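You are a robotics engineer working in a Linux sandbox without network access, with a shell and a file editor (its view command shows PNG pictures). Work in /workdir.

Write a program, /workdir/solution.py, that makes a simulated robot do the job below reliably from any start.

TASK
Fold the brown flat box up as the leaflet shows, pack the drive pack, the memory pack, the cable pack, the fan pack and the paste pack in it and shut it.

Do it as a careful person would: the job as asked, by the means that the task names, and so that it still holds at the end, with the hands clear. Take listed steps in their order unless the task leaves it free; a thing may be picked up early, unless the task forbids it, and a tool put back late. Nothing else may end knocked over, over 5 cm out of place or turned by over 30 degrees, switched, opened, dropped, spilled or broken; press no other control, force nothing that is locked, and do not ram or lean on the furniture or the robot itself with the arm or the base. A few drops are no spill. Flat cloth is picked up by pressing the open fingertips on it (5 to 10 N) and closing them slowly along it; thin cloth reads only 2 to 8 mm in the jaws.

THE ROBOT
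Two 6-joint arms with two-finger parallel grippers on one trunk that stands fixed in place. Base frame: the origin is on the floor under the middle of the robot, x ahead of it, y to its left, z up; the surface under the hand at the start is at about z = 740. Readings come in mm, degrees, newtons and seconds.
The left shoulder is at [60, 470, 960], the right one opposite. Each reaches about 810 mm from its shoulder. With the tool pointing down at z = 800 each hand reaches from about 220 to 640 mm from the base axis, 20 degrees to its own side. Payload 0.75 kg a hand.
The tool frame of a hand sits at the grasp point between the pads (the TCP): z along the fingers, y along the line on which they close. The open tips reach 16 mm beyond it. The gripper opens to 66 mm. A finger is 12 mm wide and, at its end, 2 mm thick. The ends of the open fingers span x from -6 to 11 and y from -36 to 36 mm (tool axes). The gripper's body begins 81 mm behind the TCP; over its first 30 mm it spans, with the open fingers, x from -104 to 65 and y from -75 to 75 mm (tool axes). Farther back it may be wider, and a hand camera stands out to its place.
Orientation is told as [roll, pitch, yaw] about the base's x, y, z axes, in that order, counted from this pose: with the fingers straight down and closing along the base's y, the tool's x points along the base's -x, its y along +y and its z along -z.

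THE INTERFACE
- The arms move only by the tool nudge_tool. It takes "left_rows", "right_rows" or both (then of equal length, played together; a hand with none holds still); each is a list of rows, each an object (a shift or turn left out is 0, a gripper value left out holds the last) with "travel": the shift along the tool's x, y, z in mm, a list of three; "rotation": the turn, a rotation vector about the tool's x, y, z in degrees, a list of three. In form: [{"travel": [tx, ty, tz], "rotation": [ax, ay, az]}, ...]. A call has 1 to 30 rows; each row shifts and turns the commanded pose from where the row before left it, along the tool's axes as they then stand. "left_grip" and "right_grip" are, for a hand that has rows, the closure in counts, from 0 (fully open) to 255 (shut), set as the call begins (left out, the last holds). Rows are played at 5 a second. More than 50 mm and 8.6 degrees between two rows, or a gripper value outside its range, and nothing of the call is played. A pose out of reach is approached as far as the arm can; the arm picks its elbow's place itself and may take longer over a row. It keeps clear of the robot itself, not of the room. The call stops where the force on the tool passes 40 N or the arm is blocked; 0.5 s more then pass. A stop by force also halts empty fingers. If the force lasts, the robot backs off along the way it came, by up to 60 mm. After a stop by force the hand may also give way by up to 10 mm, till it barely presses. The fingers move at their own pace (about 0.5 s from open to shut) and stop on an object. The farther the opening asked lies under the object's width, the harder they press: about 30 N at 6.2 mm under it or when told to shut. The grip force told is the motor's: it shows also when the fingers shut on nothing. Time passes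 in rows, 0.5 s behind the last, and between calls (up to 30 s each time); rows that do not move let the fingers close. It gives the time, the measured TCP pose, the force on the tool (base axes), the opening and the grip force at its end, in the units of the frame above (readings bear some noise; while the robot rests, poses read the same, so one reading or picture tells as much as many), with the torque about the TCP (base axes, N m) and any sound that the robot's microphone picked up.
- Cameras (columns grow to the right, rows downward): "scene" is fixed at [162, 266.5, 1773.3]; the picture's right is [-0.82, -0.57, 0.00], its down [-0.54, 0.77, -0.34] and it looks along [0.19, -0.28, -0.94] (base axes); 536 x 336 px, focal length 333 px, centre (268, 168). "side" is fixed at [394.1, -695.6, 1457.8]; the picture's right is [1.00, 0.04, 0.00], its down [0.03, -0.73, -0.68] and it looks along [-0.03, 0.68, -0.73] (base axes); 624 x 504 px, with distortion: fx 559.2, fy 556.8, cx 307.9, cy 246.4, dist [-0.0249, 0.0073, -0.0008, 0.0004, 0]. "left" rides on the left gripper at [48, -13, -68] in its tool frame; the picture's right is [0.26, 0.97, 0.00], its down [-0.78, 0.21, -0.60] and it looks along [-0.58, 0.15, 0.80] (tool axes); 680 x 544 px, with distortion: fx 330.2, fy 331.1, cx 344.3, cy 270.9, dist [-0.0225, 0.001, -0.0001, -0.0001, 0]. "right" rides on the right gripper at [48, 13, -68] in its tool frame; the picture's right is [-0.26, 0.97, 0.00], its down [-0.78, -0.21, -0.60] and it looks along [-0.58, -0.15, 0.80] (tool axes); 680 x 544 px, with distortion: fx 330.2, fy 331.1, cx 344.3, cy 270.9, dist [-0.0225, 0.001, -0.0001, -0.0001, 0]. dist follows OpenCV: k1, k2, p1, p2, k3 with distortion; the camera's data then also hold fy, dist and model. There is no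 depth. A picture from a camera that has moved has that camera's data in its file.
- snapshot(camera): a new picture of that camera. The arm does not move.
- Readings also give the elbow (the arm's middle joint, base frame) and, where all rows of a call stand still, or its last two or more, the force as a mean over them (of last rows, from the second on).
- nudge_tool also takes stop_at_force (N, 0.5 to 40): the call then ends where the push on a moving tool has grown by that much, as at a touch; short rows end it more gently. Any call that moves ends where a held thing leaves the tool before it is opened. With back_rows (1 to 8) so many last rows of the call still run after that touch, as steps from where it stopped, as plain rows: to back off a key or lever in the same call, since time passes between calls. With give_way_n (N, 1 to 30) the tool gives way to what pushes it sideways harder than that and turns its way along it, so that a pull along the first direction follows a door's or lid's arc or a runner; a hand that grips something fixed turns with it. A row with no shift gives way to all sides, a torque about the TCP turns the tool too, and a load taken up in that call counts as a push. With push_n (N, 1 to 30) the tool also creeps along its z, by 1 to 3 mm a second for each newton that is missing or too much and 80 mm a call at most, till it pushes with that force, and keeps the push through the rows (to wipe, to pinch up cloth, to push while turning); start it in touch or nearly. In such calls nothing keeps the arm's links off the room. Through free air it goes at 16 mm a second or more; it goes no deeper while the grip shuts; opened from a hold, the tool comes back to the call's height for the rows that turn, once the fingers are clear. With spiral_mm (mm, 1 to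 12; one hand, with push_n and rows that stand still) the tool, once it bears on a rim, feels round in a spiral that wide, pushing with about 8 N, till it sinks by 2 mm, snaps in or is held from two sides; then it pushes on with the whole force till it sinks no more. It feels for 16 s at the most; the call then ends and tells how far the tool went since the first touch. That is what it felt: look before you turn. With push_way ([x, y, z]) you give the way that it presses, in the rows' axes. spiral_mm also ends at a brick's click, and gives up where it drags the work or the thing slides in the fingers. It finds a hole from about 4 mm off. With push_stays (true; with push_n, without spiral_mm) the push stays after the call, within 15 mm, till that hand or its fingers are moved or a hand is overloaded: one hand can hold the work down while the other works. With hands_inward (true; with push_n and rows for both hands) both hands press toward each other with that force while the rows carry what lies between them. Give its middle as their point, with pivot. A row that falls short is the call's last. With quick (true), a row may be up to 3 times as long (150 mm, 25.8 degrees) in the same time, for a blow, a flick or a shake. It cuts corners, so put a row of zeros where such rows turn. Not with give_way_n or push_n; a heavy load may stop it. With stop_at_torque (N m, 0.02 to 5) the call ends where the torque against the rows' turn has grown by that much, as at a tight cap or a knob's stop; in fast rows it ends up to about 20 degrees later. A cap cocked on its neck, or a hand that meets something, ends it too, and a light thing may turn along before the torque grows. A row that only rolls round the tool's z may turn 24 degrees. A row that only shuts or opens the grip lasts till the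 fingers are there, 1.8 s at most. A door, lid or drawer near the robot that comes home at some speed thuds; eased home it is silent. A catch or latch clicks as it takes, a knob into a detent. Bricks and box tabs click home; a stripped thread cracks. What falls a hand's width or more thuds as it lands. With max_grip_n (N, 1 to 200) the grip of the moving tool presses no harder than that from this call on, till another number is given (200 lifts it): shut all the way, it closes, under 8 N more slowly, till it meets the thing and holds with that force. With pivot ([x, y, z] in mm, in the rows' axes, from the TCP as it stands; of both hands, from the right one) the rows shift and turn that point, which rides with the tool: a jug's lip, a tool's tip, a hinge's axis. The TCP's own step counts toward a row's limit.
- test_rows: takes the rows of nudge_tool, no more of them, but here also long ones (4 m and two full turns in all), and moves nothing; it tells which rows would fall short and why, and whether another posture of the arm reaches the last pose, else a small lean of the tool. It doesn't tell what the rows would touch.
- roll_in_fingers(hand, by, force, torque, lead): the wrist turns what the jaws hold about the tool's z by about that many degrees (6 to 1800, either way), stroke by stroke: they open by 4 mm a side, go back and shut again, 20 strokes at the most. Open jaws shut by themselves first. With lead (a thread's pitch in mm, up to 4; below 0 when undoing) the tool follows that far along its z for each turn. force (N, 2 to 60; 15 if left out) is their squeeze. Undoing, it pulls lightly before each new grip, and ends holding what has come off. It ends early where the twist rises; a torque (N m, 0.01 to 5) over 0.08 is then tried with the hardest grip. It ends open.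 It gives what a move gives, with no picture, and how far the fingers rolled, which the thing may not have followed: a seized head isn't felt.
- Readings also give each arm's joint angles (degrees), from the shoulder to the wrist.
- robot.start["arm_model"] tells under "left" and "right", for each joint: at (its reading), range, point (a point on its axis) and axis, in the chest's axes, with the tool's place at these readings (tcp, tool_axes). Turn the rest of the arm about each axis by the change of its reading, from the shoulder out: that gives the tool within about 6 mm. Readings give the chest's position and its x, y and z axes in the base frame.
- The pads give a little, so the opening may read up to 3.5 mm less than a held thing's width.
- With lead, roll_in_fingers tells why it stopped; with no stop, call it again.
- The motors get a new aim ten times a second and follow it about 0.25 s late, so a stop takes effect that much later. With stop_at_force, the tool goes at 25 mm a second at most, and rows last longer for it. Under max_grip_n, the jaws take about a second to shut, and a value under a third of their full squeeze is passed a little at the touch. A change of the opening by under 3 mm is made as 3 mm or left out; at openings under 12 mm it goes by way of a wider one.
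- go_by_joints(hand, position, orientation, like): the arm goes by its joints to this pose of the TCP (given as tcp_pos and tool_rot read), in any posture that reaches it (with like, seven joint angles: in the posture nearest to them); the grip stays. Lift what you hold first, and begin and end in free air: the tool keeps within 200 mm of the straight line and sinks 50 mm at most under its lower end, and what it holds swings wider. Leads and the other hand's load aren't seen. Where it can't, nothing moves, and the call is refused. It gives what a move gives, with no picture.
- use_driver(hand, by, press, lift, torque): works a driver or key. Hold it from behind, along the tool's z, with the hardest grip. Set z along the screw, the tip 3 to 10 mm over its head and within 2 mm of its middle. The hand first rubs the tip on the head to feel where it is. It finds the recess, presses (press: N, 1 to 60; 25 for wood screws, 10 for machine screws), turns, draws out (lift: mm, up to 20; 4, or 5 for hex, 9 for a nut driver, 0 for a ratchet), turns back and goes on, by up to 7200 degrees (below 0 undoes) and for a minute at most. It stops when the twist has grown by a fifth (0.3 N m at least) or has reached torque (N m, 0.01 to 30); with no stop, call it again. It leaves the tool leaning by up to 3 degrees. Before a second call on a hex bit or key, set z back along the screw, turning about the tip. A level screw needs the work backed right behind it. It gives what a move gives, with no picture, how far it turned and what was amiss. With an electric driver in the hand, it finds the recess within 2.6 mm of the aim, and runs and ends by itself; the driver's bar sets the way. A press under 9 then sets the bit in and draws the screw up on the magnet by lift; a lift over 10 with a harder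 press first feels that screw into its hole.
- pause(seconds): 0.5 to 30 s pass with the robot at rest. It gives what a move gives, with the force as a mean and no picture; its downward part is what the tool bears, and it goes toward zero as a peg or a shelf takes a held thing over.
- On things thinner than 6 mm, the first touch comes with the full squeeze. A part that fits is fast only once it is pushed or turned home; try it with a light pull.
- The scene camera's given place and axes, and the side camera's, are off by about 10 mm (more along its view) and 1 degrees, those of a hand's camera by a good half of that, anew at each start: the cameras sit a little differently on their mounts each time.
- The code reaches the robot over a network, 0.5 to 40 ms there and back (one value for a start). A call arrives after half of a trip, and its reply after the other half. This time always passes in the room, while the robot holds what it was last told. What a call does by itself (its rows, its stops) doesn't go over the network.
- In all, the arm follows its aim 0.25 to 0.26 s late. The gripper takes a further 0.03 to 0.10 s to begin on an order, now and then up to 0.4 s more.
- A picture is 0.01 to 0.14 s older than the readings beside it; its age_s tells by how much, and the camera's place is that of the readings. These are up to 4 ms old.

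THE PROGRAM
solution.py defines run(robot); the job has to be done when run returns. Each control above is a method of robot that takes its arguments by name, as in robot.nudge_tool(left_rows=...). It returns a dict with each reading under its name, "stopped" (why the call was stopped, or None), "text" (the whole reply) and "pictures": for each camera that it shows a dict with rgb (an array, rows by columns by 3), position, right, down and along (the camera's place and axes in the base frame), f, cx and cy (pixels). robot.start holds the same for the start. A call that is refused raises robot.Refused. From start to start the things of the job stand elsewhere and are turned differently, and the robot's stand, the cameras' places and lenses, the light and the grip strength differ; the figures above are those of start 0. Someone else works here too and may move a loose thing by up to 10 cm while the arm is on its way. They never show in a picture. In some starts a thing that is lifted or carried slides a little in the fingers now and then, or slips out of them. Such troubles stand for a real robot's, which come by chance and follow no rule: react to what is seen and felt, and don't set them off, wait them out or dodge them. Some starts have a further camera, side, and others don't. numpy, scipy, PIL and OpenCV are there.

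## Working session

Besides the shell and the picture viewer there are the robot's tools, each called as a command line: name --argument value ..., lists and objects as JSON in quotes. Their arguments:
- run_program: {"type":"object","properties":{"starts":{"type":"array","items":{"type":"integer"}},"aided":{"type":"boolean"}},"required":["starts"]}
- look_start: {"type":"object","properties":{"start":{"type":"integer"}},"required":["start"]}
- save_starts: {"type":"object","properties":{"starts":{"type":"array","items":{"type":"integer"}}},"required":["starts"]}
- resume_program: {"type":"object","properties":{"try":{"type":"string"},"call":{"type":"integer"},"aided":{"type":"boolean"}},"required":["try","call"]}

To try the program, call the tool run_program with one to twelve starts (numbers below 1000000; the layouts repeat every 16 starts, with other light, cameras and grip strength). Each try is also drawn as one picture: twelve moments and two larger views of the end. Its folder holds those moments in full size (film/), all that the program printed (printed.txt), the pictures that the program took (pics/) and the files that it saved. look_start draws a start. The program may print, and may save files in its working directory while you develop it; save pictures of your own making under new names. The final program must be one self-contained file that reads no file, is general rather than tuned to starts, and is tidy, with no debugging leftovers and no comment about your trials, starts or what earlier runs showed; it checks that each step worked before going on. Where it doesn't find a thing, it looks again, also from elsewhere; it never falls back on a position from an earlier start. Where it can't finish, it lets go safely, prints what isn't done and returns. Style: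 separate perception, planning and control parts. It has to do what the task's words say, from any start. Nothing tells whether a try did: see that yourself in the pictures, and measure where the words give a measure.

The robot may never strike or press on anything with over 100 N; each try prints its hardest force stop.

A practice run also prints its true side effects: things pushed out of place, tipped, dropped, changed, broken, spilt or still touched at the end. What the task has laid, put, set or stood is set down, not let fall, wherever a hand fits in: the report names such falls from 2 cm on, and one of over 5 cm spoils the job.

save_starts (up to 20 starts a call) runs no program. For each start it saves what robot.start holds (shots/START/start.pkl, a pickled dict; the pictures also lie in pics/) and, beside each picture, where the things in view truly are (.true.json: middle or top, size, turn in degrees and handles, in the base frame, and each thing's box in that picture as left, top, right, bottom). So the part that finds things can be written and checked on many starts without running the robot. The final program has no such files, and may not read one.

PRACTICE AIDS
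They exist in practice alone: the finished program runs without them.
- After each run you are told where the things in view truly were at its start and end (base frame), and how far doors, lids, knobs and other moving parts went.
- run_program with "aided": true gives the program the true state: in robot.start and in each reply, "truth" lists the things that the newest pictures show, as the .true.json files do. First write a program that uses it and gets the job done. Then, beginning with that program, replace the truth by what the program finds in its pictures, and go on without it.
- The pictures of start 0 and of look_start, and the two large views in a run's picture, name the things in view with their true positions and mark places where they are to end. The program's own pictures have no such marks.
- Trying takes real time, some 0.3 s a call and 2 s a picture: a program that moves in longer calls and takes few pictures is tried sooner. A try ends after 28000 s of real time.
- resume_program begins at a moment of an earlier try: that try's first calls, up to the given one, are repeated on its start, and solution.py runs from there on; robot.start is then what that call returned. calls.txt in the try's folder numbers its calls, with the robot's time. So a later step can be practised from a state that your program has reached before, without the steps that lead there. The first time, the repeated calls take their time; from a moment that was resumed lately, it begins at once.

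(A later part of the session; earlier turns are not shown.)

run_program --starts '[212,213,214,215,216,217,218,219,220,221,222,223]'

```text
start 212: the program ran to its end; ended at 909 s after 611 calls; force stops 0; side effects: none; picture: runs/079_start212/film.png
truly, at the start (base frame, mm): brown flat box middle [464.0, -95.0, 741.0], turned -5.0 degrees; drive pack middle [498.0, 401.0, 748.0], turned -138.0 degrees; brown flat box inside top [464.0, -94.0, 743.0], turned -5.0 degrees; memory pack middle [316.0, 278.0, 748.0], turned -121.0 degrees; cable pack middle [511.0, -416.0, 749.0], turned 41.0 degrees; fan pack middle [403.0, -420.0, 749.0], turned 151.0 degrees; paste pack middle [371.0, 415.0, 749.0], turned 127.0 degrees; brown flat box left lid wing middle [368.0, 139.0, 741.0], turned to 0.0 degrees (shut 90.0, open 0.0); brown flat box lid flap middle [495.0, 228.0, 741.0], turned to 0.0 degrees (shut 90.0, open 0.0); brown flat box lid middle [485.0, 125.0, 741.0], turned to 0.0 degrees (shut 90.0, open 0.0); brown flat box left back ear middle [347.0, 29.0, 741.0], turned to 0.0 degrees (shut 90.0, open 0.0); brown flat box back wall middle [475.0, 17.0, 741.0], turned to -0.0 degrees (shut 90.0, open 0.0); brown flat box left side middle [336.0, -83.0, 741.0], turned to 0.0 degrees (shut 90.0, open 0.0); brown flat box left front ear middle [326.0, -195.0, 741.0], turned to -0.0 degrees (shut 90.0, open 0.0); brown flat box right lid wing middle [602.0, 117.0, 741.0], turned to 0.0 degrees (shut 90.0, open 0.0); brown flat box front wall middle [453.0, -208.0, 741.0], turned to -0.0 degrees (shut 90.0, open 0.0)
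truly, at the end (base frame, mm): brown flat box middle [426.0, -79.0, 741.0], turned 2.0 degrees; drive pack middle [424.0, -76.0, 751.0], turned -178.0 degrees; brown flat box inside top [426.0, -77.0, 743.0], turned 2.0 degrees; memory pack middle [371.0, -80.0, 751.0], turned 2.0 degrees; cable pack middle [481.0, -75.0, 752.0], turned 1.0 degrees; fan pack middle [373.0, -79.0, 768.0], turned 2.0 degrees; paste pack middle [425.0, -79.0, 769.0], turned -178.0 degrees; brown flat box left lid wing middle [331.0, -78.0, 771.0], turned to 94.8 degrees (shut 90.0, open 0.0); brown flat box left side middle [324.0, -82.0, 768.0], turned to 89.8 degrees (shut 90.0, open 0.0); brown flat box lid middle [426.0, -72.0, 791.0], turned to 94.2 degrees (shut 90.0, open 0.0); brown flat box left back ear middle [351.0, 1.0, 768.0], turned to 93.0 degrees (shut 90.0, open 0.0); brown flat box left front ear middle [356.0, -164.0, 768.0], turned to 89.6 degrees (shut 90.0, open 0.0); brown flat box wall top middle [429.0, -162.0, 795.0], turned to 88.3 degrees (shut 90.0, open 0.0); brown flat box inner wall middle [429.0, -158.0, 769.0], turned to 90.9 degrees (shut 90.0, open 0.0); brown flat box back wall middle [423.0, 9.0, 768.0], turned to 88.1 degrees (shut 90.0, open 0.0); brown flat box lid flap middle [428.0, -154.0, 766.0], turned to 85.6 degrees (shut 90.0, open 0.0)
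truly, parts that move: brown flat box left lid wing turns from 90 (shut) to 0 (open) degrees: 0 at the start, 0 to 161.8 on the way, 94.8 at the end; brown flat box lid flap turns from 90 (shut) to 0 (open) degrees: 0 at the start, 0 to 106.3 on the way, 85.6 at the end; brown flat box lid turns from 90 (shut) to 0 (open) degrees: 0 at the start, -4 to 94.2 on the way, 94.2 at the end; brown flat box left back ear turns from 90 (shut) to 0 (open) degrees: 0 at the start, -63.9 to 167.5 on the way, 93 at the end; brown flat box back wall turns from 90 (shut) to 0 (open) degrees: -0 at the start, -0 to 90.7 on the way, 88.1 at the end; brown flat box left side turns from 90 (shut) to 0 (open) degrees: 0 at the start, 0 to 156.5 on the way, 89.8 at the end; brown flat box left front ear turns from 90 (shut) to 0 (open) degrees: -0 at the start, -63.9 to 152 on the way, 89.6 at the end; brown flat box right lid wing turns from 90 (shut) to 0 (open) degrees: 0 at the start, 0 to 156.8 on the way, 91.5 at the end
The box is folded, packed and shut.

start 213: the program ran to its end; ended at 919 s after 622 calls; force stops 0; side effects: none; picture: runs/079_start213/film.png
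truly, at the start (base frame, mm): brown flat box middle [406.0, -84.0, 741.0], turned 2.0 degrees; drive pack middle [571.0, 293.0, 748.0], turned -98.0 degrees; brown flat box inside top [406.0, -83.0, 743.0], turned 2.0 degrees; memory pack middle [321.0, 487.0, 748.0], turned -166.0 degrees; cable pack middle [466.0, -355.0, 749.0], turned 71.0 degrees; fan pack middle [361.0, -370.0, 749.0], turned 34.0 degrees; paste pack middle [540.0, 454.0, 749.0], turned -137.0 degrees; brown flat box left side middle [278.0, -89.0, 741.0], turned to 0.0 degrees (shut 90.0, open 0.0); brown flat box left front ear middle [283.0, -202.0, 741.0], turned to -0.0 degrees (shut 90.0, open 0.0); brown flat box front wall middle [411.0, -198.0, 741.0], turned to -0.0 degrees (shut 90.0, open 0.0); brown flat box lid flap middle [394.0, 240.0, 741.0], turned to 0.0 degrees (shut 90.0, open 0.0); brown flat box wall top middle [412.0, -227.0, 741.0], turned to -0.0 degrees (shut 90.0, open 0.0); brown flat box left back ear middle [274.0, 23.0, 741.0], turned to 0.0 degrees (shut 90.0, open 0.0); brown flat box back wall middle [402.0, 29.0, 741.0], turned to -0.0 degrees (shut 90.0, open 0.0); brown flat box inner wall middle [413.0, -257.0, 741.0], turned to -0.0 degrees (shut 90.0, open 0.0); brown flat box lid middle [398.0, 137.0, 741.0], turned to 0.0 degrees (shut 90.0, open 0.0)
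truly, at the end (base frame, mm): brown flat box middle [425.0, -79.0, 741.0], turned 2.0 degrees; drive pack middle [410.0, -80.0, 751.0], turned -178.0 degrees; brown flat box inside top [425.0, -77.0, 743.0], turned 2.0 degrees; memory pack middle [367.0, -84.0, 751.0], turned 2.0 degrees; cable pack middle [480.0, -77.0, 752.0], turned -179.0 degrees; fan pack middle [374.0, -78.0, 769.0], turned 3.0 degrees; paste pack middle [427.0, -80.0, 769.0], turned -177.0 degrees; brown flat box left lid wing middle [329.0, -79.0, 770.0], turned to 93.0 degrees (shut 90.0, open 0.0); brown flat box left side middle [324.0, -83.0, 768.0], turned to 89.8 degrees (shut 90.0, open 0.0); brown flat box lid middle [425.0, -72.0, 791.0], turned to 94.3 degrees (shut 90.0, open 0.0); brown flat box left back ear middle [350.0, 0.0, 768.0], turned to 92.3 degrees (shut 90.0, open 0.0); brown flat box left front ear middle [357.0, -165.0, 768.0], turned to 89.6 degrees (shut 90.0, open 0.0); brown flat box wall top middle [429.0, -162.0, 795.0], turned to 86.1 degrees (shut 90.0, open 0.0); brown flat box inner wall middle [429.0, -158.0, 769.0], turned to 93.1 degrees (shut 90.0, open 0.0); brown flat box lid flap middle [429.0, -154.0, 766.0], turned to 85.5 degrees (shut 90.0, open 0.0); brown flat box back wall middle [422.0, 9.0, 768.0], turned to 88.0 degrees (shut 90.0, open 0.0)
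truly, parts that move: brown flat box left side turns from 90 (shut) to 0 (open) degrees: 0 at the start, 0 to 157.2 on the way, 89.8 at the end; brown flat box left front ear turns from 90 (shut) to 0 (open) degrees: -0 at the start, -66.1 to 151.2 on the way, 89.6 at the end; brown flat box front wall turns from 90 (shut) to 0 (open) degrees: -0 at the start, -0 to 90.5 on the way, 89.5 at the end; brown flat box lid flap turns from 90 (shut) to 0 (open) degrees: 0 at the start, 0 to 106 on the way, 85.5 at the end; brown flat box wall top turns from 90 (shut) to 0 (open) degrees: -0 at the start, -0 to 97.4 on the way, 86.1 at the end; brown flat box left back ear turns from 90 (shut) to 0 (open) degrees: 0 at the start, -66.1 to 165.6 on the way, 92.3 at the end; brown flat box back wall turns from 90 (shut) to 0 (open) degrees: -0 at the start, -0 to 90.6 on the way, 88 at the end; brown flat box inner wall turns from 90 (shut) to 0 (open) degrees: -0 at the start, -0 to 110 on the way, 93.1 at the end
The box is folded, packed and shut.

start 214: the program ran to its end; ended at 926 s after 638 calls; force stops 0; side effects: none; picture: runs/079_start214/film.png
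truly, at the start (base frame, mm): brown flat box middle [411.0, -172.0, 741.0], turned -24.0 degrees; drive pack middle [554.0, 373.0, 748.0], turned -143.0 degrees; brown flat box inside top [411.0, -170.0, 743.0], turned -24.0 degrees; memory pack middle [371.0, 205.0, 748.0], turned -64.0 degrees; cable pack middle [493.0, -406.0, 749.0], turned -56.0 degrees; fan pack middle [496.0, -537.0, 749.0], turned -150.0 degrees; paste pack middle [387.0, 316.0, 749.0], turned -53.0 degrees; brown flat box front wall middle [365.0, -275.0, 741.0], turned to -0.0 degrees (shut 90.0, open 0.0); brown flat box wall top middle [353.0, -303.0, 741.0], turned to -0.0 degrees (shut 90.0, open 0.0); brown flat box right front ear middle [483.0, -326.0, 741.0], turned to -0.0 degrees (shut 90.0, open 0.0); brown flat box inner wall middle [341.0, -330.0, 741.0], turned to -0.0 degrees (shut 90.0, open 0.0); brown flat box right side middle [528.0, -223.0, 741.0], turned to 0.0 degrees (shut 90.0, open 0.0); brown flat box left front ear middle [248.0, -223.0, 741.0], turned to -0.0 degrees (shut 90.0, open 0.0); brown flat box left lid wing middle [393.0, 81.0, 741.0], turned to 0.0 degrees (shut 90.0, open 0.0); brown flat box left side middle [293.0, -120.0, 741.0], turned to 0.0 degrees (shut 90.0, open 0.0); brown flat box left back ear middle [339.0, -17.0, 741.0], turned to 0.0 degrees (shut 90.0, open 0.0)
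truly, at the end (base frame, mm): brown flat box middle [449.0, -53.0, 741.0], turned 3.0 degrees; drive pack middle [450.0, -49.0, 751.0], turned -177.0 degrees; brown flat box inside top [449.0, -51.0, 743.0], turned 3.0 degrees; memory pack middle [394.0, -59.0, 751.0], turned 4.0 degrees; cable pack middle [503.0, -48.0, 752.0], turned -178.0 degrees; fan pack middle [397.0, -51.0, 768.0], turned 94.0 degrees; paste pack middle [449.0, -57.0, 769.0], turned 3.0 degrees; brown flat box left lid wing middle [354.0, -54.0, 771.0], turned to 94.8 degrees (shut 90.0, open 0.0); brown flat box left side middle [348.0, -58.0, 768.0], turned to 89.8 degrees (shut 90.0, open 0.0); brown flat box lid middle [449.0, -47.0, 791.0], turned to 93.7 degrees (shut 90.0, open 0.0); brown flat box left back ear middle [373.0, 23.0, 768.0], turned to 95.7 degrees (shut 90.0, open 0.0); brown flat box left front ear middle [382.0, -140.0, 768.0], turned to 89.6 degrees (shut 90.0, open 0.0); brown flat box wall top middle [454.0, -136.0, 795.0], turned to 84.3 degrees (shut 90.0, open 0.0); brown flat box inner wall middle [454.0, -133.0, 769.0], turned to 94.9 degrees (shut 90.0, open 0.0); brown flat box lid flap middle [453.0, -128.0, 766.0], turned to 86.2 degrees (shut 90.0, open 0.0); brown flat box back wall middle [445.0, 34.0, 768.0], turned to 88.6 degrees (shut 90.0, open 0.0)
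truly, parts that move: brown flat box front wall turns from 90 (shut) to 0 (open) degrees: -0 at the start, -0 to 90.5 on the way, 89.5 at the end; brown flat box wall top turns from 90 (shut) to 0 (open) degrees: -0 at the start, -0 to 97.1 on the way, 84.3 at the end; brown flat box right front ear turns from 90 (shut) to 0 (open) degrees: -0 at the start, -74.6 to 156.4 on the way, 89.6 at the end; brown flat box inner wall turns from 90 (shut) to 0 (open) degrees: -0 at the start, -0 to 111.9 on the way, 94.9 at the end; brown flat box right side turns from 90 (shut) to 0 (open) degrees: 0 at the start, 0 to 159.8 on the way, 89 at the end; brown flat box left front ear turns from 90 (shut) to 0 (open) degrees: -0 at the start, -62.7 to 150.2 on the way, 89.6 at the end; brown flat box left lid wing turns from 90 (shut) to 0 (open) degrees: 0 at the start, 0 to 161.8 on the way, 94.8 at the end; brown flat box left side turns from 90 (shut) to 0 (open) degrees: 0 at the start, 0 to 156.1 on the way, 89.8 at the end
The box is folded, packed and shut.

start 215: the program ran to its end; ended at 940 s after 624 calls; force stops 0; side effects: none; picture: runs/079_start215/film.png
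truly, at the start (base frame, mm): brown flat box middle [439.0, -99.0, 741.0], turned 3.0 degrees; drive pack middle [583.0, 351.0, 748.0], turned -17.0 degrees; brown flat box inside top [439.0, -97.0, 743.0], turned 3.0 degrees; memory pack middle [423.0, 327.0, 748.0], turned -133.0 degrees; cable pack middle [607.0, -329.0, 749.0], turned -16.0 degrees; fan pack middle [461.0, -379.0, 749.0], turned -83.0 degrees; paste pack middle [405.0, 466.0, 749.0], turned 15.0 degrees; brown flat box left front ear middle [317.0, -218.0, 741.0], turned to -0.0 degrees (shut 90.0, open 0.0); brown flat box front wall middle [445.0, -212.0, 741.0], turned to -0.0 degrees (shut 90.0, open 0.0); brown flat box wall top middle [446.0, -242.0, 741.0], turned to -0.0 degrees (shut 90.0, open 0.0); brown flat box left side middle [311.0, -105.0, 741.0], turned to 0.0 degrees (shut 90.0, open 0.0); brown flat box inner wall middle [448.0, -271.0, 741.0], turned to -0.0 degrees (shut 90.0, open 0.0); brown flat box left lid wing middle [311.0, 120.0, 741.0], turned to 0.0 degrees (shut 90.0, open 0.0); brown flat box right front ear middle [573.0, -205.0, 741.0], turned to -0.0 degrees (shut 90.0, open 0.0); brown flat box left back ear middle [306.0, 7.0, 741.0], turned to 0.0 degrees (shut 90.0, open 0.0); brown flat box lid middle [428.0, 122.0, 741.0], turned to 0.0 degrees (shut 90.0, open 0.0)
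truly, at the end (base frame, mm): brown flat box middle [426.0, -73.0, 741.0], turned 3.0 degrees; drive pack middle [422.0, -92.0, 751.0], turned 3.0 degrees; brown flat box inside top [426.0, -71.0, 743.0], turned 3.0 degrees; memory pack middle [370.0, -71.0, 751.0], turned 3.0 degrees; cable pack middle [480.0, -68.0, 752.0], turned 1.0 degrees; fan pack middle [373.0, -74.0, 768.0], turned -88.0 degrees; brown flat box left back ear middle [350.0, 7.0, 768.0], turned to 90.9 degrees (shut 90.0, open 0.0); brown flat box left front ear middle [357.0, -159.0, 768.0], turned to 89.6 degrees (shut 90.0, open 0.0); brown flat box wall top middle [430.0, -156.0, 795.0], turned to 87.7 degrees (shut 90.0, open 0.0); brown flat box back wall middle [422.0, 15.0, 768.0], turned to 87.9 degrees (shut 90.0, open 0.0); brown flat box left side middle [324.0, -77.0, 768.0], turned to 89.7 degrees (shut 90.0, open 0.0); brown flat box left lid wing middle [329.0, -73.0, 770.0], turned to 91.0 degrees (shut 90.0, open 0.0); brown flat box front wall middle [430.0, -160.0, 768.0], turned to 89.5 degrees (shut 90.0, open 0.0); brown flat box inner wall middle [429.0, -153.0, 769.0], turned to 91.5 degrees (shut 90.0, open 0.0); brown flat box lid flap middle [429.0, -148.0, 766.0], turned to 85.4 degrees (shut 90.0, open 0.0); brown flat box lid middle [425.0, -66.0, 791.0], turned to 94.4 degrees (shut 90.0, open 0.0)
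truly, parts that move: brown flat box left front ear turns from 90 (shut) to 0 (open) degrees: -0 at the start, -55.5 to 150.2 on the way, 89.6 at the end; brown flat box front wall turns from 90 (shut) to 0 (open) degrees: -0 at the start, -0 to 90.5 on the way, 89.5 at the end; brown flat box wall top turns from 90 (shut) to 0 (open) degrees: -0 at the start, -0 to 98.1 on the way, 87.7 at the end; brown flat box left side turns from 90 (shut) to 0 (open) degrees: 0 at the start, 0 to 154 on the way, 89.7 at the end; brown flat box inner wall turns from 90 (shut) to 0 (open) degrees: -0 at the start, -0 to 110.1 on the way, 91.5 at the end; brown flat box left lid wing turns from 90 (shut) to 0 (open) degrees: 0 at the start, 0 to 155.6 on the way, 91 at the end; brown flat box right front ear turns from 90 (shut) to 0 (open) degrees: -0 at the start, -64 to 151.8 on the way, 89.6 at the end; brown flat box left back ear turns from 90 (shut) to 0 (open) degrees: 0 at the start, -55.5 to 165.4 on the way, 90.9 at the end
The box is folded, packed and shut.

start 216: the program ran to its end; ended at 899 s after 616 calls; force stops 0; side effects: none; picture: runs/079_start216/film.png
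truly, at the start (base frame, mm): brown flat box middle [443.0, -132.0, 741.0], turned 32.0 degrees; drive pack middle [522.0, 290.0, 748.0], turned 39.0 degrees; brown flat box inside top [442.0, -131.0, 743.0], turned 32.0 degrees; memory pack middle [402.0, 283.0, 748.0], turned 128.0 degrees; cable pack middle [556.0, -413.0, 749.0], turned -145.0 degrees; fan pack middle [308.0, -421.0, 749.0], turned -56.0 degrees; paste pack middle [374.0, 406.0, 749.0], turned -126.0 degrees; brown flat box left side middle [335.0, -201.0, 741.0], turned to 0.0 degrees (shut 90.0, open 0.0); brown flat box left front ear middle [395.0, -296.0, 741.0], turned to -0.0 degrees (shut 90.0, open 0.0); brown flat box lid flap middle [270.0, 143.0, 741.0], turned to 0.0 degrees (shut 90.0, open 0.0); brown flat box lid middle [325.0, 55.0, 741.0], turned to -0.0 degrees (shut 90.0, open 0.0); brown flat box left back ear middle [275.0, -105.0, 741.0], turned to 0.0 degrees (shut 90.0, open 0.0); brown flat box front wall middle [504.0, -228.0, 741.0], turned to -0.0 degrees (shut 90.0, open 0.0); brown flat box left lid wing middle [224.0, -5.0, 741.0], turned to 0.0 degrees (shut 90.0, open 0.0); brown flat box wall top middle [520.0, -253.0, 741.0], turned to -0.0 degrees (shut 90.0, open 0.0); brown flat box right lid wing middle [423.0, 121.0, 741.0], turned to 0.0 degrees (shut 90.0, open 0.0)
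truly, at the end (base frame, mm): brown flat box middle [426.0, -82.0, 741.0], turned 3.0 degrees; drive pack middle [425.0, -94.0, 751.0], turned 0.0 degrees; brown flat box inside top [426.0, -81.0, 743.0], turned 3.0 degrees; memory pack middle [369.0, -83.0, 751.0], turned -177.0 degrees; cable pack middle [480.0, -79.0, 752.0], turned -178.0 degrees; fan pack middle [373.0, -82.0, 768.0], turned -87.0 degrees; paste pack middle [428.0, -87.0, 769.0], turned 4.0 degrees; brown flat box left lid wing middle [329.0, -83.0, 770.0], turned to 90.6 degrees (shut 90.0, open 0.0); brown flat box left side middle [324.0, -88.0, 768.0], turned to 89.7 degrees (shut 90.0, open 0.0); brown flat box lid middle [426.0, -75.0, 791.0], turned to 94.6 degrees (shut 90.0, open 0.0); brown flat box left back ear middle [349.0, -3.0, 768.0], turned to 89.7 degrees (shut 90.0, open 0.0); brown flat box left front ear middle [358.0, -169.0, 768.0], turned to 89.6 degrees (shut 90.0, open 0.0); brown flat box wall top middle [430.0, -166.0, 795.0], turned to 87.8 degrees (shut 90.0, open 0.0); brown flat box inner wall middle [430.0, -162.0, 769.0], turned to 91.4 degrees (shut 90.0, open 0.0); brown flat box lid flap middle [430.0, -157.0, 766.0], turned to 85.2 degrees (shut 90.0, open 0.0); brown flat box back wall middle [421.0, 5.0, 768.0], turned to 87.8 degrees (shut 90.0, open 0.0)
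truly, parts that move: brown flat box left side turns from 90 (shut) to 0 (open) degrees: 0 at the start, 0 to 151.8 on the way, 89.7 at the end; brown flat box left front ear turns from 90 (shut) to 0 (open) degrees: -0 at the start, -48.2 to 145.9 on the way, 89.6 at the end; brown flat box lid flap turns from 90 (shut) to 0 (open) degrees: 0 at the start, 0 to 107.1 on the way, 85.2 at the end; brown flat box lid turns from 90 (shut) to 0 (open) degrees: -0 at the start, -3.4 to 94.6 on the way, 94.6 at the end; brown flat box left back ear turns from 90 (shut) to 0 (open) degrees: 0 at the start, -48.2 to 166.7 on the way, 89.7 at the end; brown flat box front wall turns from 90 (shut) to 0 (open) degrees: -0 at the start, -0 to 90.5 on the way, 89.5 at the end; brown flat box left lid wing turns from 90 (shut) to 0 (open) degrees: 0 at the start, 0 to 155.4 on the way, 90.6 at the end; brown flat box wall top turns from 90 (shut) to 0 (open) degrees: -0 at the start, -0 to 96.7 on the way, 87.8 at the end
The box is folded, packed and shut.

start 217: the program ran to its end; ended at 952 s after 650 calls; force stops 0; side effects: none; picture: runs/079_start217/film.png
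truly, at the start (base frame, mm): brown flat box middle [352.0, -67.0, 741.0], turned -30.0 degrees; drive pack middle [336.0, 301.0, 748.0], turned 61.0 degrees; brown flat box inside top [353.0, -65.0, 743.0], turned -30.0 degrees; memory pack middle [304.0, 440.0, 748.0], turned -161.0 degrees; cable pack middle [449.0, -309.0, 749.0], turned -64.0 degrees; fan pack middle [292.0, -436.0, 749.0], turned -108.0 degrees; paste pack middle [483.0, 374.0, 749.0], turned 91.0 degrees; brown flat box front wall middle [295.0, -165.0, 741.0], turned to -0.0 degrees (shut 90.0, open 0.0); brown flat box wall top middle [281.0, -191.0, 741.0], turned to -0.0 degrees (shut 90.0, open 0.0); brown flat box inner wall middle [266.0, -216.0, 741.0], turned to -0.0 degrees (shut 90.0, open 0.0); brown flat box right side middle [463.0, -130.0, 741.0], turned to 0.0 degrees (shut 90.0, open 0.0); brown flat box right front ear middle [407.0, -228.0, 741.0], turned to -0.0 degrees (shut 90.0, open 0.0); brown flat box left side middle [240.0, -3.0, 741.0], turned to 0.0 degrees (shut 90.0, open 0.0); brown flat box left front ear middle [185.0, -101.0, 741.0], turned to -0.0 degrees (shut 90.0, open 0.0); brown flat box back wall middle [408.0, 32.0, 741.0], turned to -0.0 degrees (shut 90.0, open 0.0); brown flat box left back ear middle [296.0, 95.0, 741.0], turned to 0.0 degrees (shut 90.0, open 0.0)
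truly, at the end (base frame, mm): brown flat box middle [412.0, -50.0, 741.0], turned 6.0 degrees; drive pack middle [416.0, -44.0, 751.0], turned -173.0 degrees; brown flat box inside top [411.0, -48.0, 743.0], turned 6.0 degrees; memory pack middle [356.0, -53.0, 751.0], turned 7.0 degrees; cable pack middle [469.0, -43.0, 752.0], turned 6.0 degrees; fan pack middle [361.0, -55.0, 768.0], turned -173.0 degrees; paste pack middle [414.0, -53.0, 769.0], turned -174.0 degrees; brown flat box left lid wing middle [317.0, -56.0, 771.0], turned to 97.2 degrees (shut 90.0, open 0.0); brown flat box left side middle [311.0, -60.0, 768.0], turned to 89.9 degrees (shut 90.0, open 0.0); brown flat box lid middle [411.0, -44.0, 791.0], turned to 93.8 degrees (shut 90.0, open 0.0); brown flat box left back ear middle [332.0, 22.0, 768.0], turned to 96.6 degrees (shut 90.0, open 0.0); brown flat box left front ear middle [348.0, -140.0, 768.0], turned to 89.6 degrees (shut 90.0, open 0.0); brown flat box wall top middle [420.0, -133.0, 795.0], turned to 84.5 degrees (shut 90.0, open 0.0); brown flat box inner wall middle [419.0, -129.0, 769.0], turned to 94.7 degrees (shut 90.0, open 0.0); brown flat box lid flap middle [419.0, -125.0, 766.0], turned to 86.2 degrees (shut 90.0, open 0.0); brown flat box front wall middle [420.0, -136.0, 768.0], turned to 89.5 degrees (shut 90.0, open 0.0)
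truly, parts that move: brown flat box front wall turns from 90 (shut) to 0 (open) degrees: -0 at the start, -0 to 90.5 on the way, 89.5 at the end; brown flat box wall top turns from 90 (shut) to 0 (open) degrees: -0 at the start, -0 to 97.5 on the way, 84.5 at the end; brown flat box inner wall turns from 90 (shut) to 0 (open) degrees: -0 at the start, -0 to 110.6 on the way, 94.7 at the end; brown flat box right side turns from 90 (shut) to 0 (open) degrees: 0 at the start, 0 to 159.4 on the way, 88.9 at the end; brown flat box right front ear turns from 90 (shut) to 0 (open) degrees: -0 at the start, -73.1 to 149.1 on the way, 89.6 at the end; brown flat box left side turns from 90 (shut) to 0 (open) degrees: 0 at the start, 0 to 157.9 on the way, 89.9 at the end; brown flat box left front ear turns from 90 (shut) to 0 (open) degrees: -0 at the start, -68.4 to 145.9 on the way, 89.6 at the end; brown flat box back wall turns from 90 (shut) to 0 (open) degrees: -0 at the start, -0 to 90.6 on the way, 88.5 at the end
The box is folded, packed and shut.

start 218: the program ran to its end; ended at 905 s after 591 calls; force stops 0; side effects: none; picture: runs/079_start218/film.png
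truly, at the start (base frame, mm): brown flat box middle [450.0, -73.0, 741.0], turned -13.0 degrees; drive pack middle [549.0, 376.0, 748.0], turned -85.0 degrees; brown flat box inside top [450.0, -71.0, 743.0], turned -13.0 degrees; memory pack middle [345.0, 483.0, 748.0], turned 148.0 degrees; cable pack middle [417.0, -312.0, 749.0], turned -65.0 degrees; fan pack middle [313.0, -335.0, 749.0], turned 57.0 degrees; paste pack middle [476.0, 483.0, 749.0], turned -65.0 degrees; brown flat box left side middle [325.0, -44.0, 741.0], turned to 0.0 degrees (shut 90.0, open 0.0); brown flat box left front ear middle [300.0, -154.0, 741.0], turned to -0.0 degrees (shut 90.0, open 0.0); brown flat box lid flap middle [521.0, 244.0, 741.0], turned to 0.0 degrees (shut 90.0, open 0.0); brown flat box left lid wing middle [384.0, 172.0, 741.0], turned to 0.0 degrees (shut 90.0, open 0.0); brown flat box front wall middle [425.0, -183.0, 741.0], turned to -0.0 degrees (shut 90.0, open 0.0); brown flat box wall top middle [418.0, -212.0, 741.0], turned to -0.0 degrees (shut 90.0, open 0.0); brown flat box inner wall middle [412.0, -241.0, 741.0], turned to -0.0 degrees (shut 90.0, open 0.0); brown flat box lid middle [498.0, 143.0, 741.0], turned to 0.0 degrees (shut 90.0, open 0.0); brown flat box left back ear middle [350.0, 65.0, 741.0], turned to 0.0 degrees (shut 90.0, open 0.0)
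truly, at the end (base frame, mm): brown flat box middle [419.0, -78.0, 741.0], turned 4.0 degrees; drive pack middle [413.0, -79.0, 751.0], turned -180.0 degrees; brown flat box inside top [418.0, -76.0, 743.0], turned 4.0 degrees; cable pack middle [471.0, -73.0, 752.0], turned -177.0 degrees; fan pack middle [365.0, -78.0, 768.0], turned 94.0 degrees; paste pack middle [420.0, -78.0, 769.0], turned 5.0 degrees; brown flat box left front ear middle [353.0, -166.0, 768.0], turned to 89.6 degrees (shut 90.0, open 0.0); brown flat box left back ear middle [341.0, -1.0, 768.0], turned to 92.2 degrees (shut 90.0, open 0.0); brown flat box wall top middle [425.0, -161.0, 795.0], turned to 88.1 degrees (shut 90.0, open 0.0); brown flat box back wall middle [412.0, 10.0, 768.0], turned to 88.0 degrees (shut 90.0, open 0.0); brown flat box left side middle [317.0, -85.0, 768.0], turned to 89.7 degrees (shut 90.0, open 0.0); brown flat box left lid wing middle [322.0, -80.0, 770.0], turned to 92.0 degrees (shut 90.0, open 0.0); brown flat box front wall middle [425.0, -164.0, 768.0], turned to 89.5 degrees (shut 90.0, open 0.0); brown flat box inner wall middle [424.0, -157.0, 769.0], turned to 91.1 degrees (shut 90.0, open 0.0); brown flat box lid flap middle [424.0, -153.0, 766.0], turned to 85.5 degrees (shut 90.0, open 0.0); brown flat box lid middle [418.0, -71.0, 791.0], turned to 94.3 degrees (shut 90.0, open 0.0)
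truly, parts that move: brown flat box left side turns from 90 (shut) to 0 (open) degrees: 0 at the start, 0 to 157.8 on the way, 89.7 at the end; brown flat box left front ear turns from 90 (shut) to 0 (open) degrees: -0 at the start, -68.2 to 151.6 on the way, 89.6 at the end; brown flat box lid flap turns from 90 (shut) to 0 (open) degrees: 0 at the start, 0 to 107.6 on the way, 85.5 at the end; brown flat box left lid wing turns from 90 (shut) to 0 (open) degrees: 0 at the start, 0 to 157.6 on the way, 92 at the end; brown flat box front wall turns from 90 (shut) to 0 (open) degrees: -0 at the start, -0.1 to 90.5 on the way, 89.5 at the end; brown flat box wall top turns from 90 (shut) to 0 (open) degrees: -0 at the start, -0 to 97.5 on the way, 88.1 at the end; brown flat box inner wall turns from 90 (shut) to 0 (open) degrees: -0 at the start, -0 to 109.6 on the way, 91.1 at the end; brown flat box lid turns from 90 (shut) to 0 (open) degrees: 0 at the start, -2.5 to 94.3 on the way, 94.3 at the end
The box is folded, packed and shut.

start 219: the program ran to its end; ended at 954 s after 609 calls; force stops 1, the hardest at 40 N; side effects: none; picture: runs/079_start219/film.png
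truly, at the start (base frame, mm): brown flat box middle [455.0, -154.0, 741.0], turned -4.0 degrees; drive pack middle [473.0, 266.0, 748.0], turned 30.0 degrees; brown flat box inside top [455.0, -152.0, 743.0], turned -4.0 degrees; memory pack middle [289.0, 230.0, 748.0], turned 35.0 degrees; cable pack middle [426.0, -483.0, 749.0], turned 119.0 degrees; fan pack middle [308.0, -436.0, 749.0], turned -84.0 degrees; paste pack middle [448.0, 412.0, 749.0], turned 78.0 degrees; brown flat box left front ear middle [320.0, -258.0, 741.0], turned to -0.0 degrees (shut 90.0, open 0.0); brown flat box left lid wing middle [353.0, 78.0, 741.0], turned to 0.0 degrees (shut 90.0, open 0.0); brown flat box left side middle [327.0, -146.0, 741.0], turned to 0.0 degrees (shut 90.0, open 0.0); brown flat box front wall middle [448.0, -267.0, 741.0], turned to -0.0 degrees (shut 90.0, open 0.0); brown flat box wall top middle [446.0, -297.0, 741.0], turned to -0.0 degrees (shut 90.0, open 0.0); brown flat box left back ear middle [335.0, -33.0, 741.0], turned to 0.0 degrees (shut 90.0, open 0.0); brown flat box inner wall middle [444.0, -326.0, 741.0], turned to -0.0 degrees (shut 90.0, open 0.0); brown flat box lid middle [470.0, 67.0, 741.0], turned to 0.0 degrees (shut 90.0, open 0.0); brown flat box lid flap middle [476.0, 170.0, 741.0], turned to 0.0 degrees (shut 90.0, open 0.0)
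truly, at the end (base frame, mm): brown flat box middle [419.0, -84.0, 741.0], turned 3.0 degrees; drive pack middle [419.0, -82.0, 751.0], turned -177.0 degrees; brown flat box inside top [419.0, -82.0, 743.0], turned 3.0 degrees; memory pack middle [363.0, -87.0, 751.0], turned -177.0 degrees; cable pack middle [474.0, -81.0, 752.0], turned -179.0 degrees; fan pack middle [367.0, -84.0, 768.0], turned -88.0 degrees; paste pack middle [420.0, -83.0, 769.0], turned -177.0 degrees; brown flat box left lid wing middle [323.0, -85.0, 772.0], turned to 91.7 degrees (shut 90.0, open 0.0); brown flat box left side middle [318.0, -89.0, 768.0], turned to 89.8 degrees (shut 90.0, open 0.0); brown flat box lid middle [419.0, -78.0, 793.0], turned to 92.6 degrees (shut 90.0, open 0.0); brown flat box left back ear middle [343.0, -8.0, 768.0], turned to 96.4 degrees (shut 90.0, open 0.0); brown flat box left front ear middle [351.0, -171.0, 768.0], turned to 89.6 degrees (shut 90.0, open 0.0); brown flat box wall top middle [423.0, -168.0, 795.0], turned to 86.0 degrees (shut 90.0, open 0.0); brown flat box back wall middle [416.0, 3.0, 768.0], turned to 88.5 degrees (shut 90.0, open 0.0); brown flat box lid flap middle [423.0, -160.0, 769.0], turned to 87.4 degrees (shut 90.0, open 0.0); brown flat box inner wall middle [423.0, -164.0, 769.0], turned to 93.2 degrees (shut 90.0, open 0.0)
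truly, parts that move: brown flat box left front ear turns from 90 (shut) to 0 (open) degrees: -0 at the start, -70.3 to 150.9 on the way, 89.6 at the end; brown flat box left lid wing turns from 90 (shut) to 0 (open) degrees: 0 at the start, 0 to 156.8 on the way, 91.7 at the end; brown flat box left side turns from 90 (shut) to 0 (open) degrees: 0 at the start, 0 to 158.5 on the way, 89.8 at the end; brown flat box front wall turns from 90 (shut) to 0 (open) degrees: -0 at the start, -0 to 90.6 on the way, 89.5 at the end; brown flat box wall top turns from 90 (shut) to 0 (open) degrees: -0 at the start, -0 to 97.6 on the way, 86 at the end; brown flat box left back ear turns from 90 (shut) to 0 (open) degrees: 0 at the start, -70.3 to 165.3 on the way, 96.4 at the end; brown flat box inner wall turns from 90 (shut) to 0 (open) degrees: -0 at the start, -0 to 109.6 on the way, 93.2 at the end; brown flat box lid turns from 90 (shut) to 0 (open) degrees: 0 at the start, -3.1 to 92.6 on the way, 92.6 at the end
The box is folded, packed and shut.

start 220: the program ran to its end; ended at 908 s after 600 calls; force stops 0; side effects: none; picture: runs/079_start220/film.png
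truly, at the start (base frame, mm): brown flat box middle [444.0, -90.0, 741.0], turned 2.0 degrees; drive pack middle [395.0, 388.0, 748.0], turned -70.0 degrees; brown flat box inside top [444.0, -89.0, 743.0], turned 2.0 degrees; memory pack middle [558.0, 321.0, 748.0], turned 99.0 degrees; cable pack middle [494.0, -427.0, 749.0], turned 166.0 degrees; fan pack middle [357.0, -381.0, 749.0], turned -12.0 degrees; paste pack middle [448.0, 538.0, 749.0], turned -42.0 degrees; brown flat box lid flap middle [431.0, 234.0, 741.0], turned to 0.0 degrees (shut 90.0, open 0.0); brown flat box left lid wing middle [318.0, 129.0, 741.0], turned to 0.0 degrees (shut 90.0, open 0.0); brown flat box lid middle [435.0, 131.0, 741.0], turned to 0.0 degrees (shut 90.0, open 0.0); brown flat box left side middle [316.0, -96.0, 741.0], turned to 0.0 degrees (shut 90.0, open 0.0); brown flat box left front ear middle [321.0, -208.0, 741.0], turned to -0.0 degrees (shut 90.0, open 0.0); brown flat box left back ear middle [312.0, 17.0, 741.0], turned to 0.0 degrees (shut 90.0, open 0.0); brown flat box back wall middle [440.0, 23.0, 741.0], turned to -0.0 degrees (shut 90.0, open 0.0); brown flat box right lid wing middle [553.0, 139.0, 741.0], turned to 0.0 degrees (shut 90.0, open 0.0); brown flat box front wall middle [449.0, -204.0, 741.0], turned to -0.0 degrees (shut 90.0, open 0.0)
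truly, at the end (base frame, mm): brown flat box middle [410.0, -82.0, 741.0], turned 1.0 degrees; drive pack middle [409.0, -81.0, 751.0], turned -179.0 degrees; brown flat box inside top [410.0, -81.0, 743.0], turned 1.0 degrees; memory pack middle [353.0, -86.0, 751.0], turned -179.0 degrees; cable pack middle [465.0, -79.0, 752.0], turned 179.0 degrees; fan pack middle [357.0, -81.0, 768.0], turned -180.0 degrees; paste pack middle [411.0, -77.0, 769.0], turned -178.0 degrees; brown flat box left lid wing middle [315.0, -80.0, 771.0], turned to 96.0 degrees (shut 90.0, open 0.0); brown flat box left side middle [308.0, -84.0, 768.0], turned to 89.8 degrees (shut 90.0, open 0.0); brown flat box lid middle [410.0, -76.0, 791.0], turned to 94.3 degrees (shut 90.0, open 0.0); brown flat box left back ear middle [336.0, -2.0, 768.0], turned to 92.5 degrees (shut 90.0, open 0.0); brown flat box left front ear middle [340.0, -167.0, 768.0], turned to 89.6 degrees (shut 90.0, open 0.0); brown flat box wall top middle [412.0, -166.0, 795.0], turned to 85.9 degrees (shut 90.0, open 0.0); brown flat box inner wall middle [412.0, -162.0, 769.0], turned to 93.3 degrees (shut 90.0, open 0.0); brown flat box lid flap middle [412.0, -158.0, 766.0], turned to 85.6 degrees (shut 90.0, open 0.0); brown flat box back wall middle [408.0, 5.0, 768.0], turned to 88.0 degrees (shut 90.0, open 0.0)
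truly, parts that move: brown flat box lid flap turns from 90 (shut) to 0 (open) degrees: 0 at the start, 0 to 106 on the way, 85.6 at the end; brown flat box left lid wing turns from 90 (shut) to 0 (open) degrees: 0 at the start, 0 to 163.9 on the way, 96 at the end; brown flat box lid turns from 90 (shut) to 0 (open) degrees: 0 at the start, -2.5 to 94.3 on the way, 94.3 at the end; brown flat box left side turns from 90 (shut) to 0 (open) degrees: 0 at the start, 0 to 153.8 on the way, 89.8 at the end; brown flat box left front ear turns from 90 (shut) to 0 (open) degrees: -0 at the start, -55.1 to 151.3 on the way, 89.6 at the end; brown flat box left back ear turns from 90 (shut) to 0 (open) degrees: 0 at the start, -55.1 to 168.4 on the way, 92.5 at the end; brown flat box back wall turns from 90 (shut) to 0 (open) degrees: -0 at the start, -0 to 90.7 on the way, 88 at the end; brown flat box right lid wing turns from 90 (shut) to 0 (open) degrees: 0 at the start, 0 to 162.1 on the way, 94.6 at the end
The box is folded, packed and shut.

start 221: the program ran to its end; ended at 920 s after 621 calls; force stops 1, the hardest at 44 N; side effects: none; picture: runs/079_start221/film.png
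truly, at the start (base frame, mm): brown flat box middle [369.0, -12.0, 741.0], turned 15.0 degrees; drive pack middle [549.0, 269.0, 748.0], turned 71.0 degrees; brown flat box inside top [368.0, -11.0, 743.0], turned 15.0 degrees; memory pack middle [262.0, 401.0, 748.0], turned -110.0 degrees; cable pack middle [526.0, -467.0, 749.0], turned 130.0 degrees; fan pack middle [375.0, -380.0, 749.0], turned 14.0 degrees; paste pack middle [463.0, 424.0, 749.0], turned -145.0 degrees; brown flat box lid middle [311.0, 202.0, 741.0], turned to 0.0 degrees (shut 90.0, open 0.0); brown flat box right lid wing middle [424.0, 235.0, 741.0], turned to 0.0 degrees (shut 90.0, open 0.0); brown flat box back wall middle [339.0, 97.0, 741.0], turned to -0.0 degrees (shut 90.0, open 0.0); brown flat box right back ear middle [463.0, 130.0, 741.0], turned to 0.0 degrees (shut 90.0, open 0.0); brown flat box lid flap middle [285.0, 301.0, 741.0], turned to 0.0 degrees (shut 90.0, open 0.0); brown flat box left lid wing middle [197.0, 174.0, 741.0], turned to 0.0 degrees (shut 90.0, open 0.0); brown flat box right side middle [492.0, 21.0, 741.0], turned to 0.0 degrees (shut 90.0, open 0.0); brown flat box left back ear middle [216.0, 63.0, 741.0], turned to 0.0 degrees (shut 90.0, open 0.0); brown flat box left side middle [245.0, -45.0, 741.0], turned to 0.0 degrees (shut 90.0, open 0.0)
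truly, at the end (base frame, mm): brown flat box middle [431.0, -85.0, 741.0], turned 5.0 degrees; drive pack middle [432.0, -84.0, 751.0], turned 4.0 degrees; brown flat box inside top [431.0, -83.0, 743.0], turned 5.0 degrees; memory pack middle [375.0, -85.0, 751.0], turned 4.0 degrees; cable pack middle [487.0, -77.0, 752.0], turned -177.0 degrees; fan pack middle [379.0, -85.0, 768.0], turned 4.0 degrees; paste pack middle [432.0, -84.0, 769.0], turned -175.0 degrees; brown flat box left lid wing middle [335.0, -88.0, 770.0], turned to 92.3 degrees (shut 90.0, open 0.0); brown flat box left side middle [330.0, -93.0, 768.0], turned to 89.7 degrees (shut 90.0, open 0.0); brown flat box lid middle [431.0, -78.0, 791.0], turned to 94.2 degrees (shut 90.0, open 0.0); brown flat box left back ear middle [353.0, -9.0, 768.0], turned to 92.6 degrees (shut 90.0, open 0.0); brown flat box left front ear middle [366.0, -174.0, 768.0], turned to 89.6 degrees (shut 90.0, open 0.0); brown flat box wall top middle [438.0, -168.0, 795.0], turned to 83.0 degrees (shut 90.0, open 0.0); brown flat box back wall middle [424.0, 3.0, 768.0], turned to 88.1 degrees (shut 90.0, open 0.0); brown flat box inner wall middle [438.0, -164.0, 769.0], turned to 96.1 degrees (shut 90.0, open 0.0); brown flat box lid flap middle [437.0, -160.0, 766.0], turned to 85.6 degrees (shut 90.0, open 0.0)
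truly, parts that move: brown flat box lid turns from 90 (shut) to 0 (open) degrees: 0 at the start, -2.6 to 94.2 on the way, 94.2 at the end; brown flat box right lid wing turns from 90 (shut) to 0 (open) degrees: 0 at the start, 0 to 160.9 on the way, 93.8 at the end; brown flat box back wall turns from 90 (shut) to 0 (open) degrees: -0 at the start, -0 to 90.7 on the way, 88.1 at the end; brown flat box right back ear turns from 90 (shut) to 0 (open) degrees: 0 at the start, -74.7 to 169.5 on the way, 92.5 at the end; brown flat box lid flap turns from 90 (shut) to 0 (open) degrees: 0 at the start, 0 to 107.5 on the way, 85.6 at the end; brown flat box left lid wing turns from 90 (shut) to 0 (open) degrees: 0 at the start, 0 to 158.1 on the way, 92.3 at the end; brown flat box right side turns from 90 (shut) to 0 (open) degrees: 0 at the start, 0 to 159.9 on the way, 89.7 at the end; brown flat box left back ear turns from 90 (shut) to 0 (open) degrees: 0 at the start, -68 to 164.8 on the way, 92.6 at the end
The box is folded, packed and shut.

start 222: the program ran to its end; ended at 971 s after 672 calls; force stops 0; side effects: none; picture: runs/079_start222/film.png
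truly, at the start (base frame, mm): brown flat box middle [424.0, -179.0, 741.0], turned 7.0 degrees; drive pack middle [555.0, 237.0, 748.0], turned 166.0 degrees; brown flat box inside top [424.0, -178.0, 743.0], turned 7.0 degrees; memory pack middle [425.0, 242.0, 748.0], turned -132.0 degrees; cable pack middle [678.0, -376.0, 749.0], turned -105.0 degrees; fan pack middle [430.0, -530.0, 749.0], turned 98.0 degrees; paste pack middle [465.0, 352.0, 749.0], turned -80.0 degrees; brown flat box front wall middle [437.0, -292.0, 741.0], turned to -0.0 degrees (shut 90.0, open 0.0); brown flat box wall top middle [441.0, -321.0, 741.0], turned to -0.0 degrees (shut 90.0, open 0.0); brown flat box lid flap middle [387.0, 143.0, 741.0], turned to 0.0 degrees (shut 90.0, open 0.0); brown flat box lid middle [399.0, 41.0, 741.0], turned to 0.0 degrees (shut 90.0, open 0.0); brown flat box left lid wing middle [281.0, 30.0, 741.0], turned to 0.0 degrees (shut 90.0, open 0.0); brown flat box inner wall middle [444.0, -351.0, 741.0], turned to -0.0 degrees (shut 90.0, open 0.0); brown flat box left side middle [297.0, -194.0, 741.0], turned to 0.0 degrees (shut 90.0, open 0.0); brown flat box left front ear middle [310.0, -306.0, 741.0], turned to -0.0 degrees (shut 90.0, open 0.0); brown flat box right side middle [552.0, -164.0, 741.0], turned to 0.0 degrees (shut 90.0, open 0.0)
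truly, at the end (base frame, mm): brown flat box middle [406.0, -73.0, 741.0], turned 15.0 degrees; drive pack middle [404.0, -75.0, 751.0], turned 13.0 degrees; brown flat box inside top [406.0, -71.0, 743.0], turned 15.0 degrees; memory pack middle [353.0, -92.0, 751.0], turned 16.0 degrees; cable pack middle [459.0, -58.0, 752.0], turned 15.0 degrees; fan pack middle [357.0, -88.0, 768.0], turned 105.0 degrees; paste pack middle [408.0, -75.0, 769.0], turned 16.0 degrees; brown flat box left lid wing middle [314.0, -94.0, 771.0], turned to 95.3 degrees (shut 90.0, open 0.0); brown flat box left side middle [308.0, -99.0, 768.0], turned to 89.9 degrees (shut 90.0, open 0.0); brown flat box left back ear middle [316.0, -15.0, 768.0], turned to 98.2 degrees (shut 90.0, open 0.0); brown flat box lid middle [405.0, -67.0, 791.0], turned to 93.4 degrees (shut 90.0, open 0.0); brown flat box left front ear middle [358.0, -172.0, 768.0], turned to 89.6 degrees (shut 90.0, open 0.0); brown flat box wall top middle [428.0, -154.0, 795.0], turned to 85.9 degrees (shut 90.0, open 0.0); brown flat box back wall middle [384.0, 11.0, 768.0], turned to 88.9 degrees (shut 90.0, open 0.0); brown flat box inner wall middle [427.0, -150.0, 769.0], turned to 93.3 degrees (shut 90.0, open 0.0); brown flat box lid flap middle [426.0, -146.0, 766.0], turned to 86.6 degrees (shut 90.0, open 0.0)
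truly, parts that move: brown flat box front wall turns from 90 (shut) to 0 (open) degrees: -0 at the start, -0 to 90.5 on the way, 89.5 at the end; brown flat box wall top turns from 90 (shut) to 0 (open) degrees: -0 at the start, -0 to 97.3 on the way, 85.9 at the end; brown flat box lid flap turns from 90 (shut) to 0 (open) degrees: 0 at the start, 0 to 108.3 on the way, 86.6 at the end; brown flat box lid turns from 90 (shut) to 0 (open) degrees: 0 at the start, -3.6 to 93.4 on the way, 93.4 at the end; brown flat box left lid wing turns from 90 (shut) to 0 (open) degrees: 0 at the start, 0 to 162.7 on the way, 95.3 at the end; brown flat box inner wall turns from 90 (shut) to 0 (open) degrees: -0 at the start, -0 to 112.3 on the way, 93.3 at the end; brown flat box left side turns from 90 (shut) to 0 (open) degrees: 0 at the start, -0.3 to 152.2 on the way, 89.9 at the end; brown flat box left front ear turns from 90 (shut) to 0 (open) degrees: -0 at the start, -48.7 to 154 on the way, 89.6 at the end
The box is folded, packed and shut.

start 223: the program ran to its end; ended at 997 s after 668 calls; force stops 0; side effects: none; picture: runs/079_start223/film.png
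truly, at the start (base frame, mm): brown flat box middle [389.0, -100.0, 741.0], turned -1.0 degrees; drive pack middle [450.0, 342.0, 748.0], turned -125.0 degrees; brown flat box inside top [389.0, -98.0, 743.0], turned -1.0 degrees; memory pack middle [512.0, 554.0, 748.0], turned -124.0 degrees; cable pack middle [561.0, -376.0, 749.0], turned -34.0 degrees; fan pack middle [298.0, -350.0, 749.0], turned -119.0 degrees; paste pack middle [466.0, 464.0, 749.0], turned -94.0 degrees; brown flat box lid flap middle [397.0, 225.0, 741.0], turned to 0.0 degrees (shut 90.0, open 0.0); brown flat box left side middle [261.0, -97.0, 741.0], turned to 0.0 degrees (shut 90.0, open 0.0); brown flat box lid middle [394.0, 121.0, 741.0], turned to 0.0 degrees (shut 90.0, open 0.0); brown flat box front wall middle [386.0, -213.0, 741.0], turned to -0.0 degrees (shut 90.0, open 0.0); brown flat box left front ear middle [258.0, -209.0, 741.0], turned to -0.0 degrees (shut 90.0, open 0.0); brown flat box left lid wing middle [277.0, 128.0, 741.0], turned to 0.0 degrees (shut 90.0, open 0.0); brown flat box wall top middle [385.0, -243.0, 741.0], turned to -0.0 degrees (shut 90.0, open 0.0); brown flat box back wall middle [392.0, 14.0, 741.0], turned to -0.0 degrees (shut 90.0, open 0.0); brown flat box left back ear middle [264.0, 16.0, 741.0], turned to 0.0 degrees (shut 90.0, open 0.0)
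truly, at the end (base frame, mm): brown flat box middle [421.0, -78.0, 741.0], turned 2.0 degrees; drive pack middle [409.0, -78.0, 751.0], turned -178.0 degrees; brown flat box inside top [421.0, -76.0, 743.0], turned 2.0 degrees; memory pack middle [366.0, -85.0, 751.0], turned 2.0 degrees; cable pack middle [477.0, -73.0, 752.0], turned 180.0 degrees; fan pack middle [369.0, -80.0, 769.0], turned 1.0 degrees; paste pack middle [422.0, -85.0, 769.0], turned 1.0 degrees; brown flat box left lid wing middle [326.0, -77.0, 771.0], turned to 94.9 degrees (shut 90.0, open 0.0); brown flat box left side middle [320.0, -81.0, 768.0], turned to 89.8 degrees (shut 90.0, open 0.0); brown flat box lid middle [421.0, -71.0, 791.0], turned to 93.9 degrees (shut 90.0, open 0.0); brown flat box left back ear middle [347.0, 1.0, 768.0], turned to 95.2 degrees (shut 90.0, open 0.0); brown flat box left front ear middle [351.0, -163.0, 768.0], turned to 89.6 degrees (shut 90.0, open 0.0); brown flat box wall top middle [424.0, -161.0, 795.0], turned to 85.6 degrees (shut 90.0, open 0.0); brown flat box back wall middle [419.0, 10.0, 768.0], turned to 88.4 degrees (shut 90.0, open 0.0); brown flat box inner wall middle [424.0, -157.0, 769.0], turned to 93.6 degrees (shut 90.0, open 0.0); brown flat box lid flap middle [423.0, -153.0, 766.0], turned to 86.0 degrees (shut 90.0, open 0.0)
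truly, parts that move: brown flat box lid flap turns from 90 (shut) to 0 (open) degrees: 0 at the start, 0 to 119.5 on the way, 86 at the end; brown flat box left side turns from 90 (shut) to 0 (open) degrees: 0 at the start, -0.1 to 154.7 on the way, 89.8 at the end; brown flat box lid turns from 90 (shut) to 0 (open) degrees: 0 at the start, -3.1 to 93.9 on the way, 93.9 at the end; brown flat box front wall turns from 90 (shut) to 0 (open) degrees: -0 at the start, -0 to 90.5 on the way, 89.5 at the end; brown flat box left front ear turns from 90 (shut) to 0 (open) degrees: -0 at the start, -58.1 to 152.4 on the way, 89.6 at the end; brown flat box left lid wing turns from 90 (shut) to 0 (open) degrees: 0 at the start, 0 to 161.9 on the way, 94.9 at the end; brown flat box wall top turns from 90 (shut) to 0 (open) degrees: -0 at the start, -0 to 97 on the way, 85.6 at the end; brown flat box back wall turns from 90 (shut) to 0 (open) degrees: -0 at the start, -0 to 90.5 on the way, 88.4 at the end
The box is folded, packed and shut.
```

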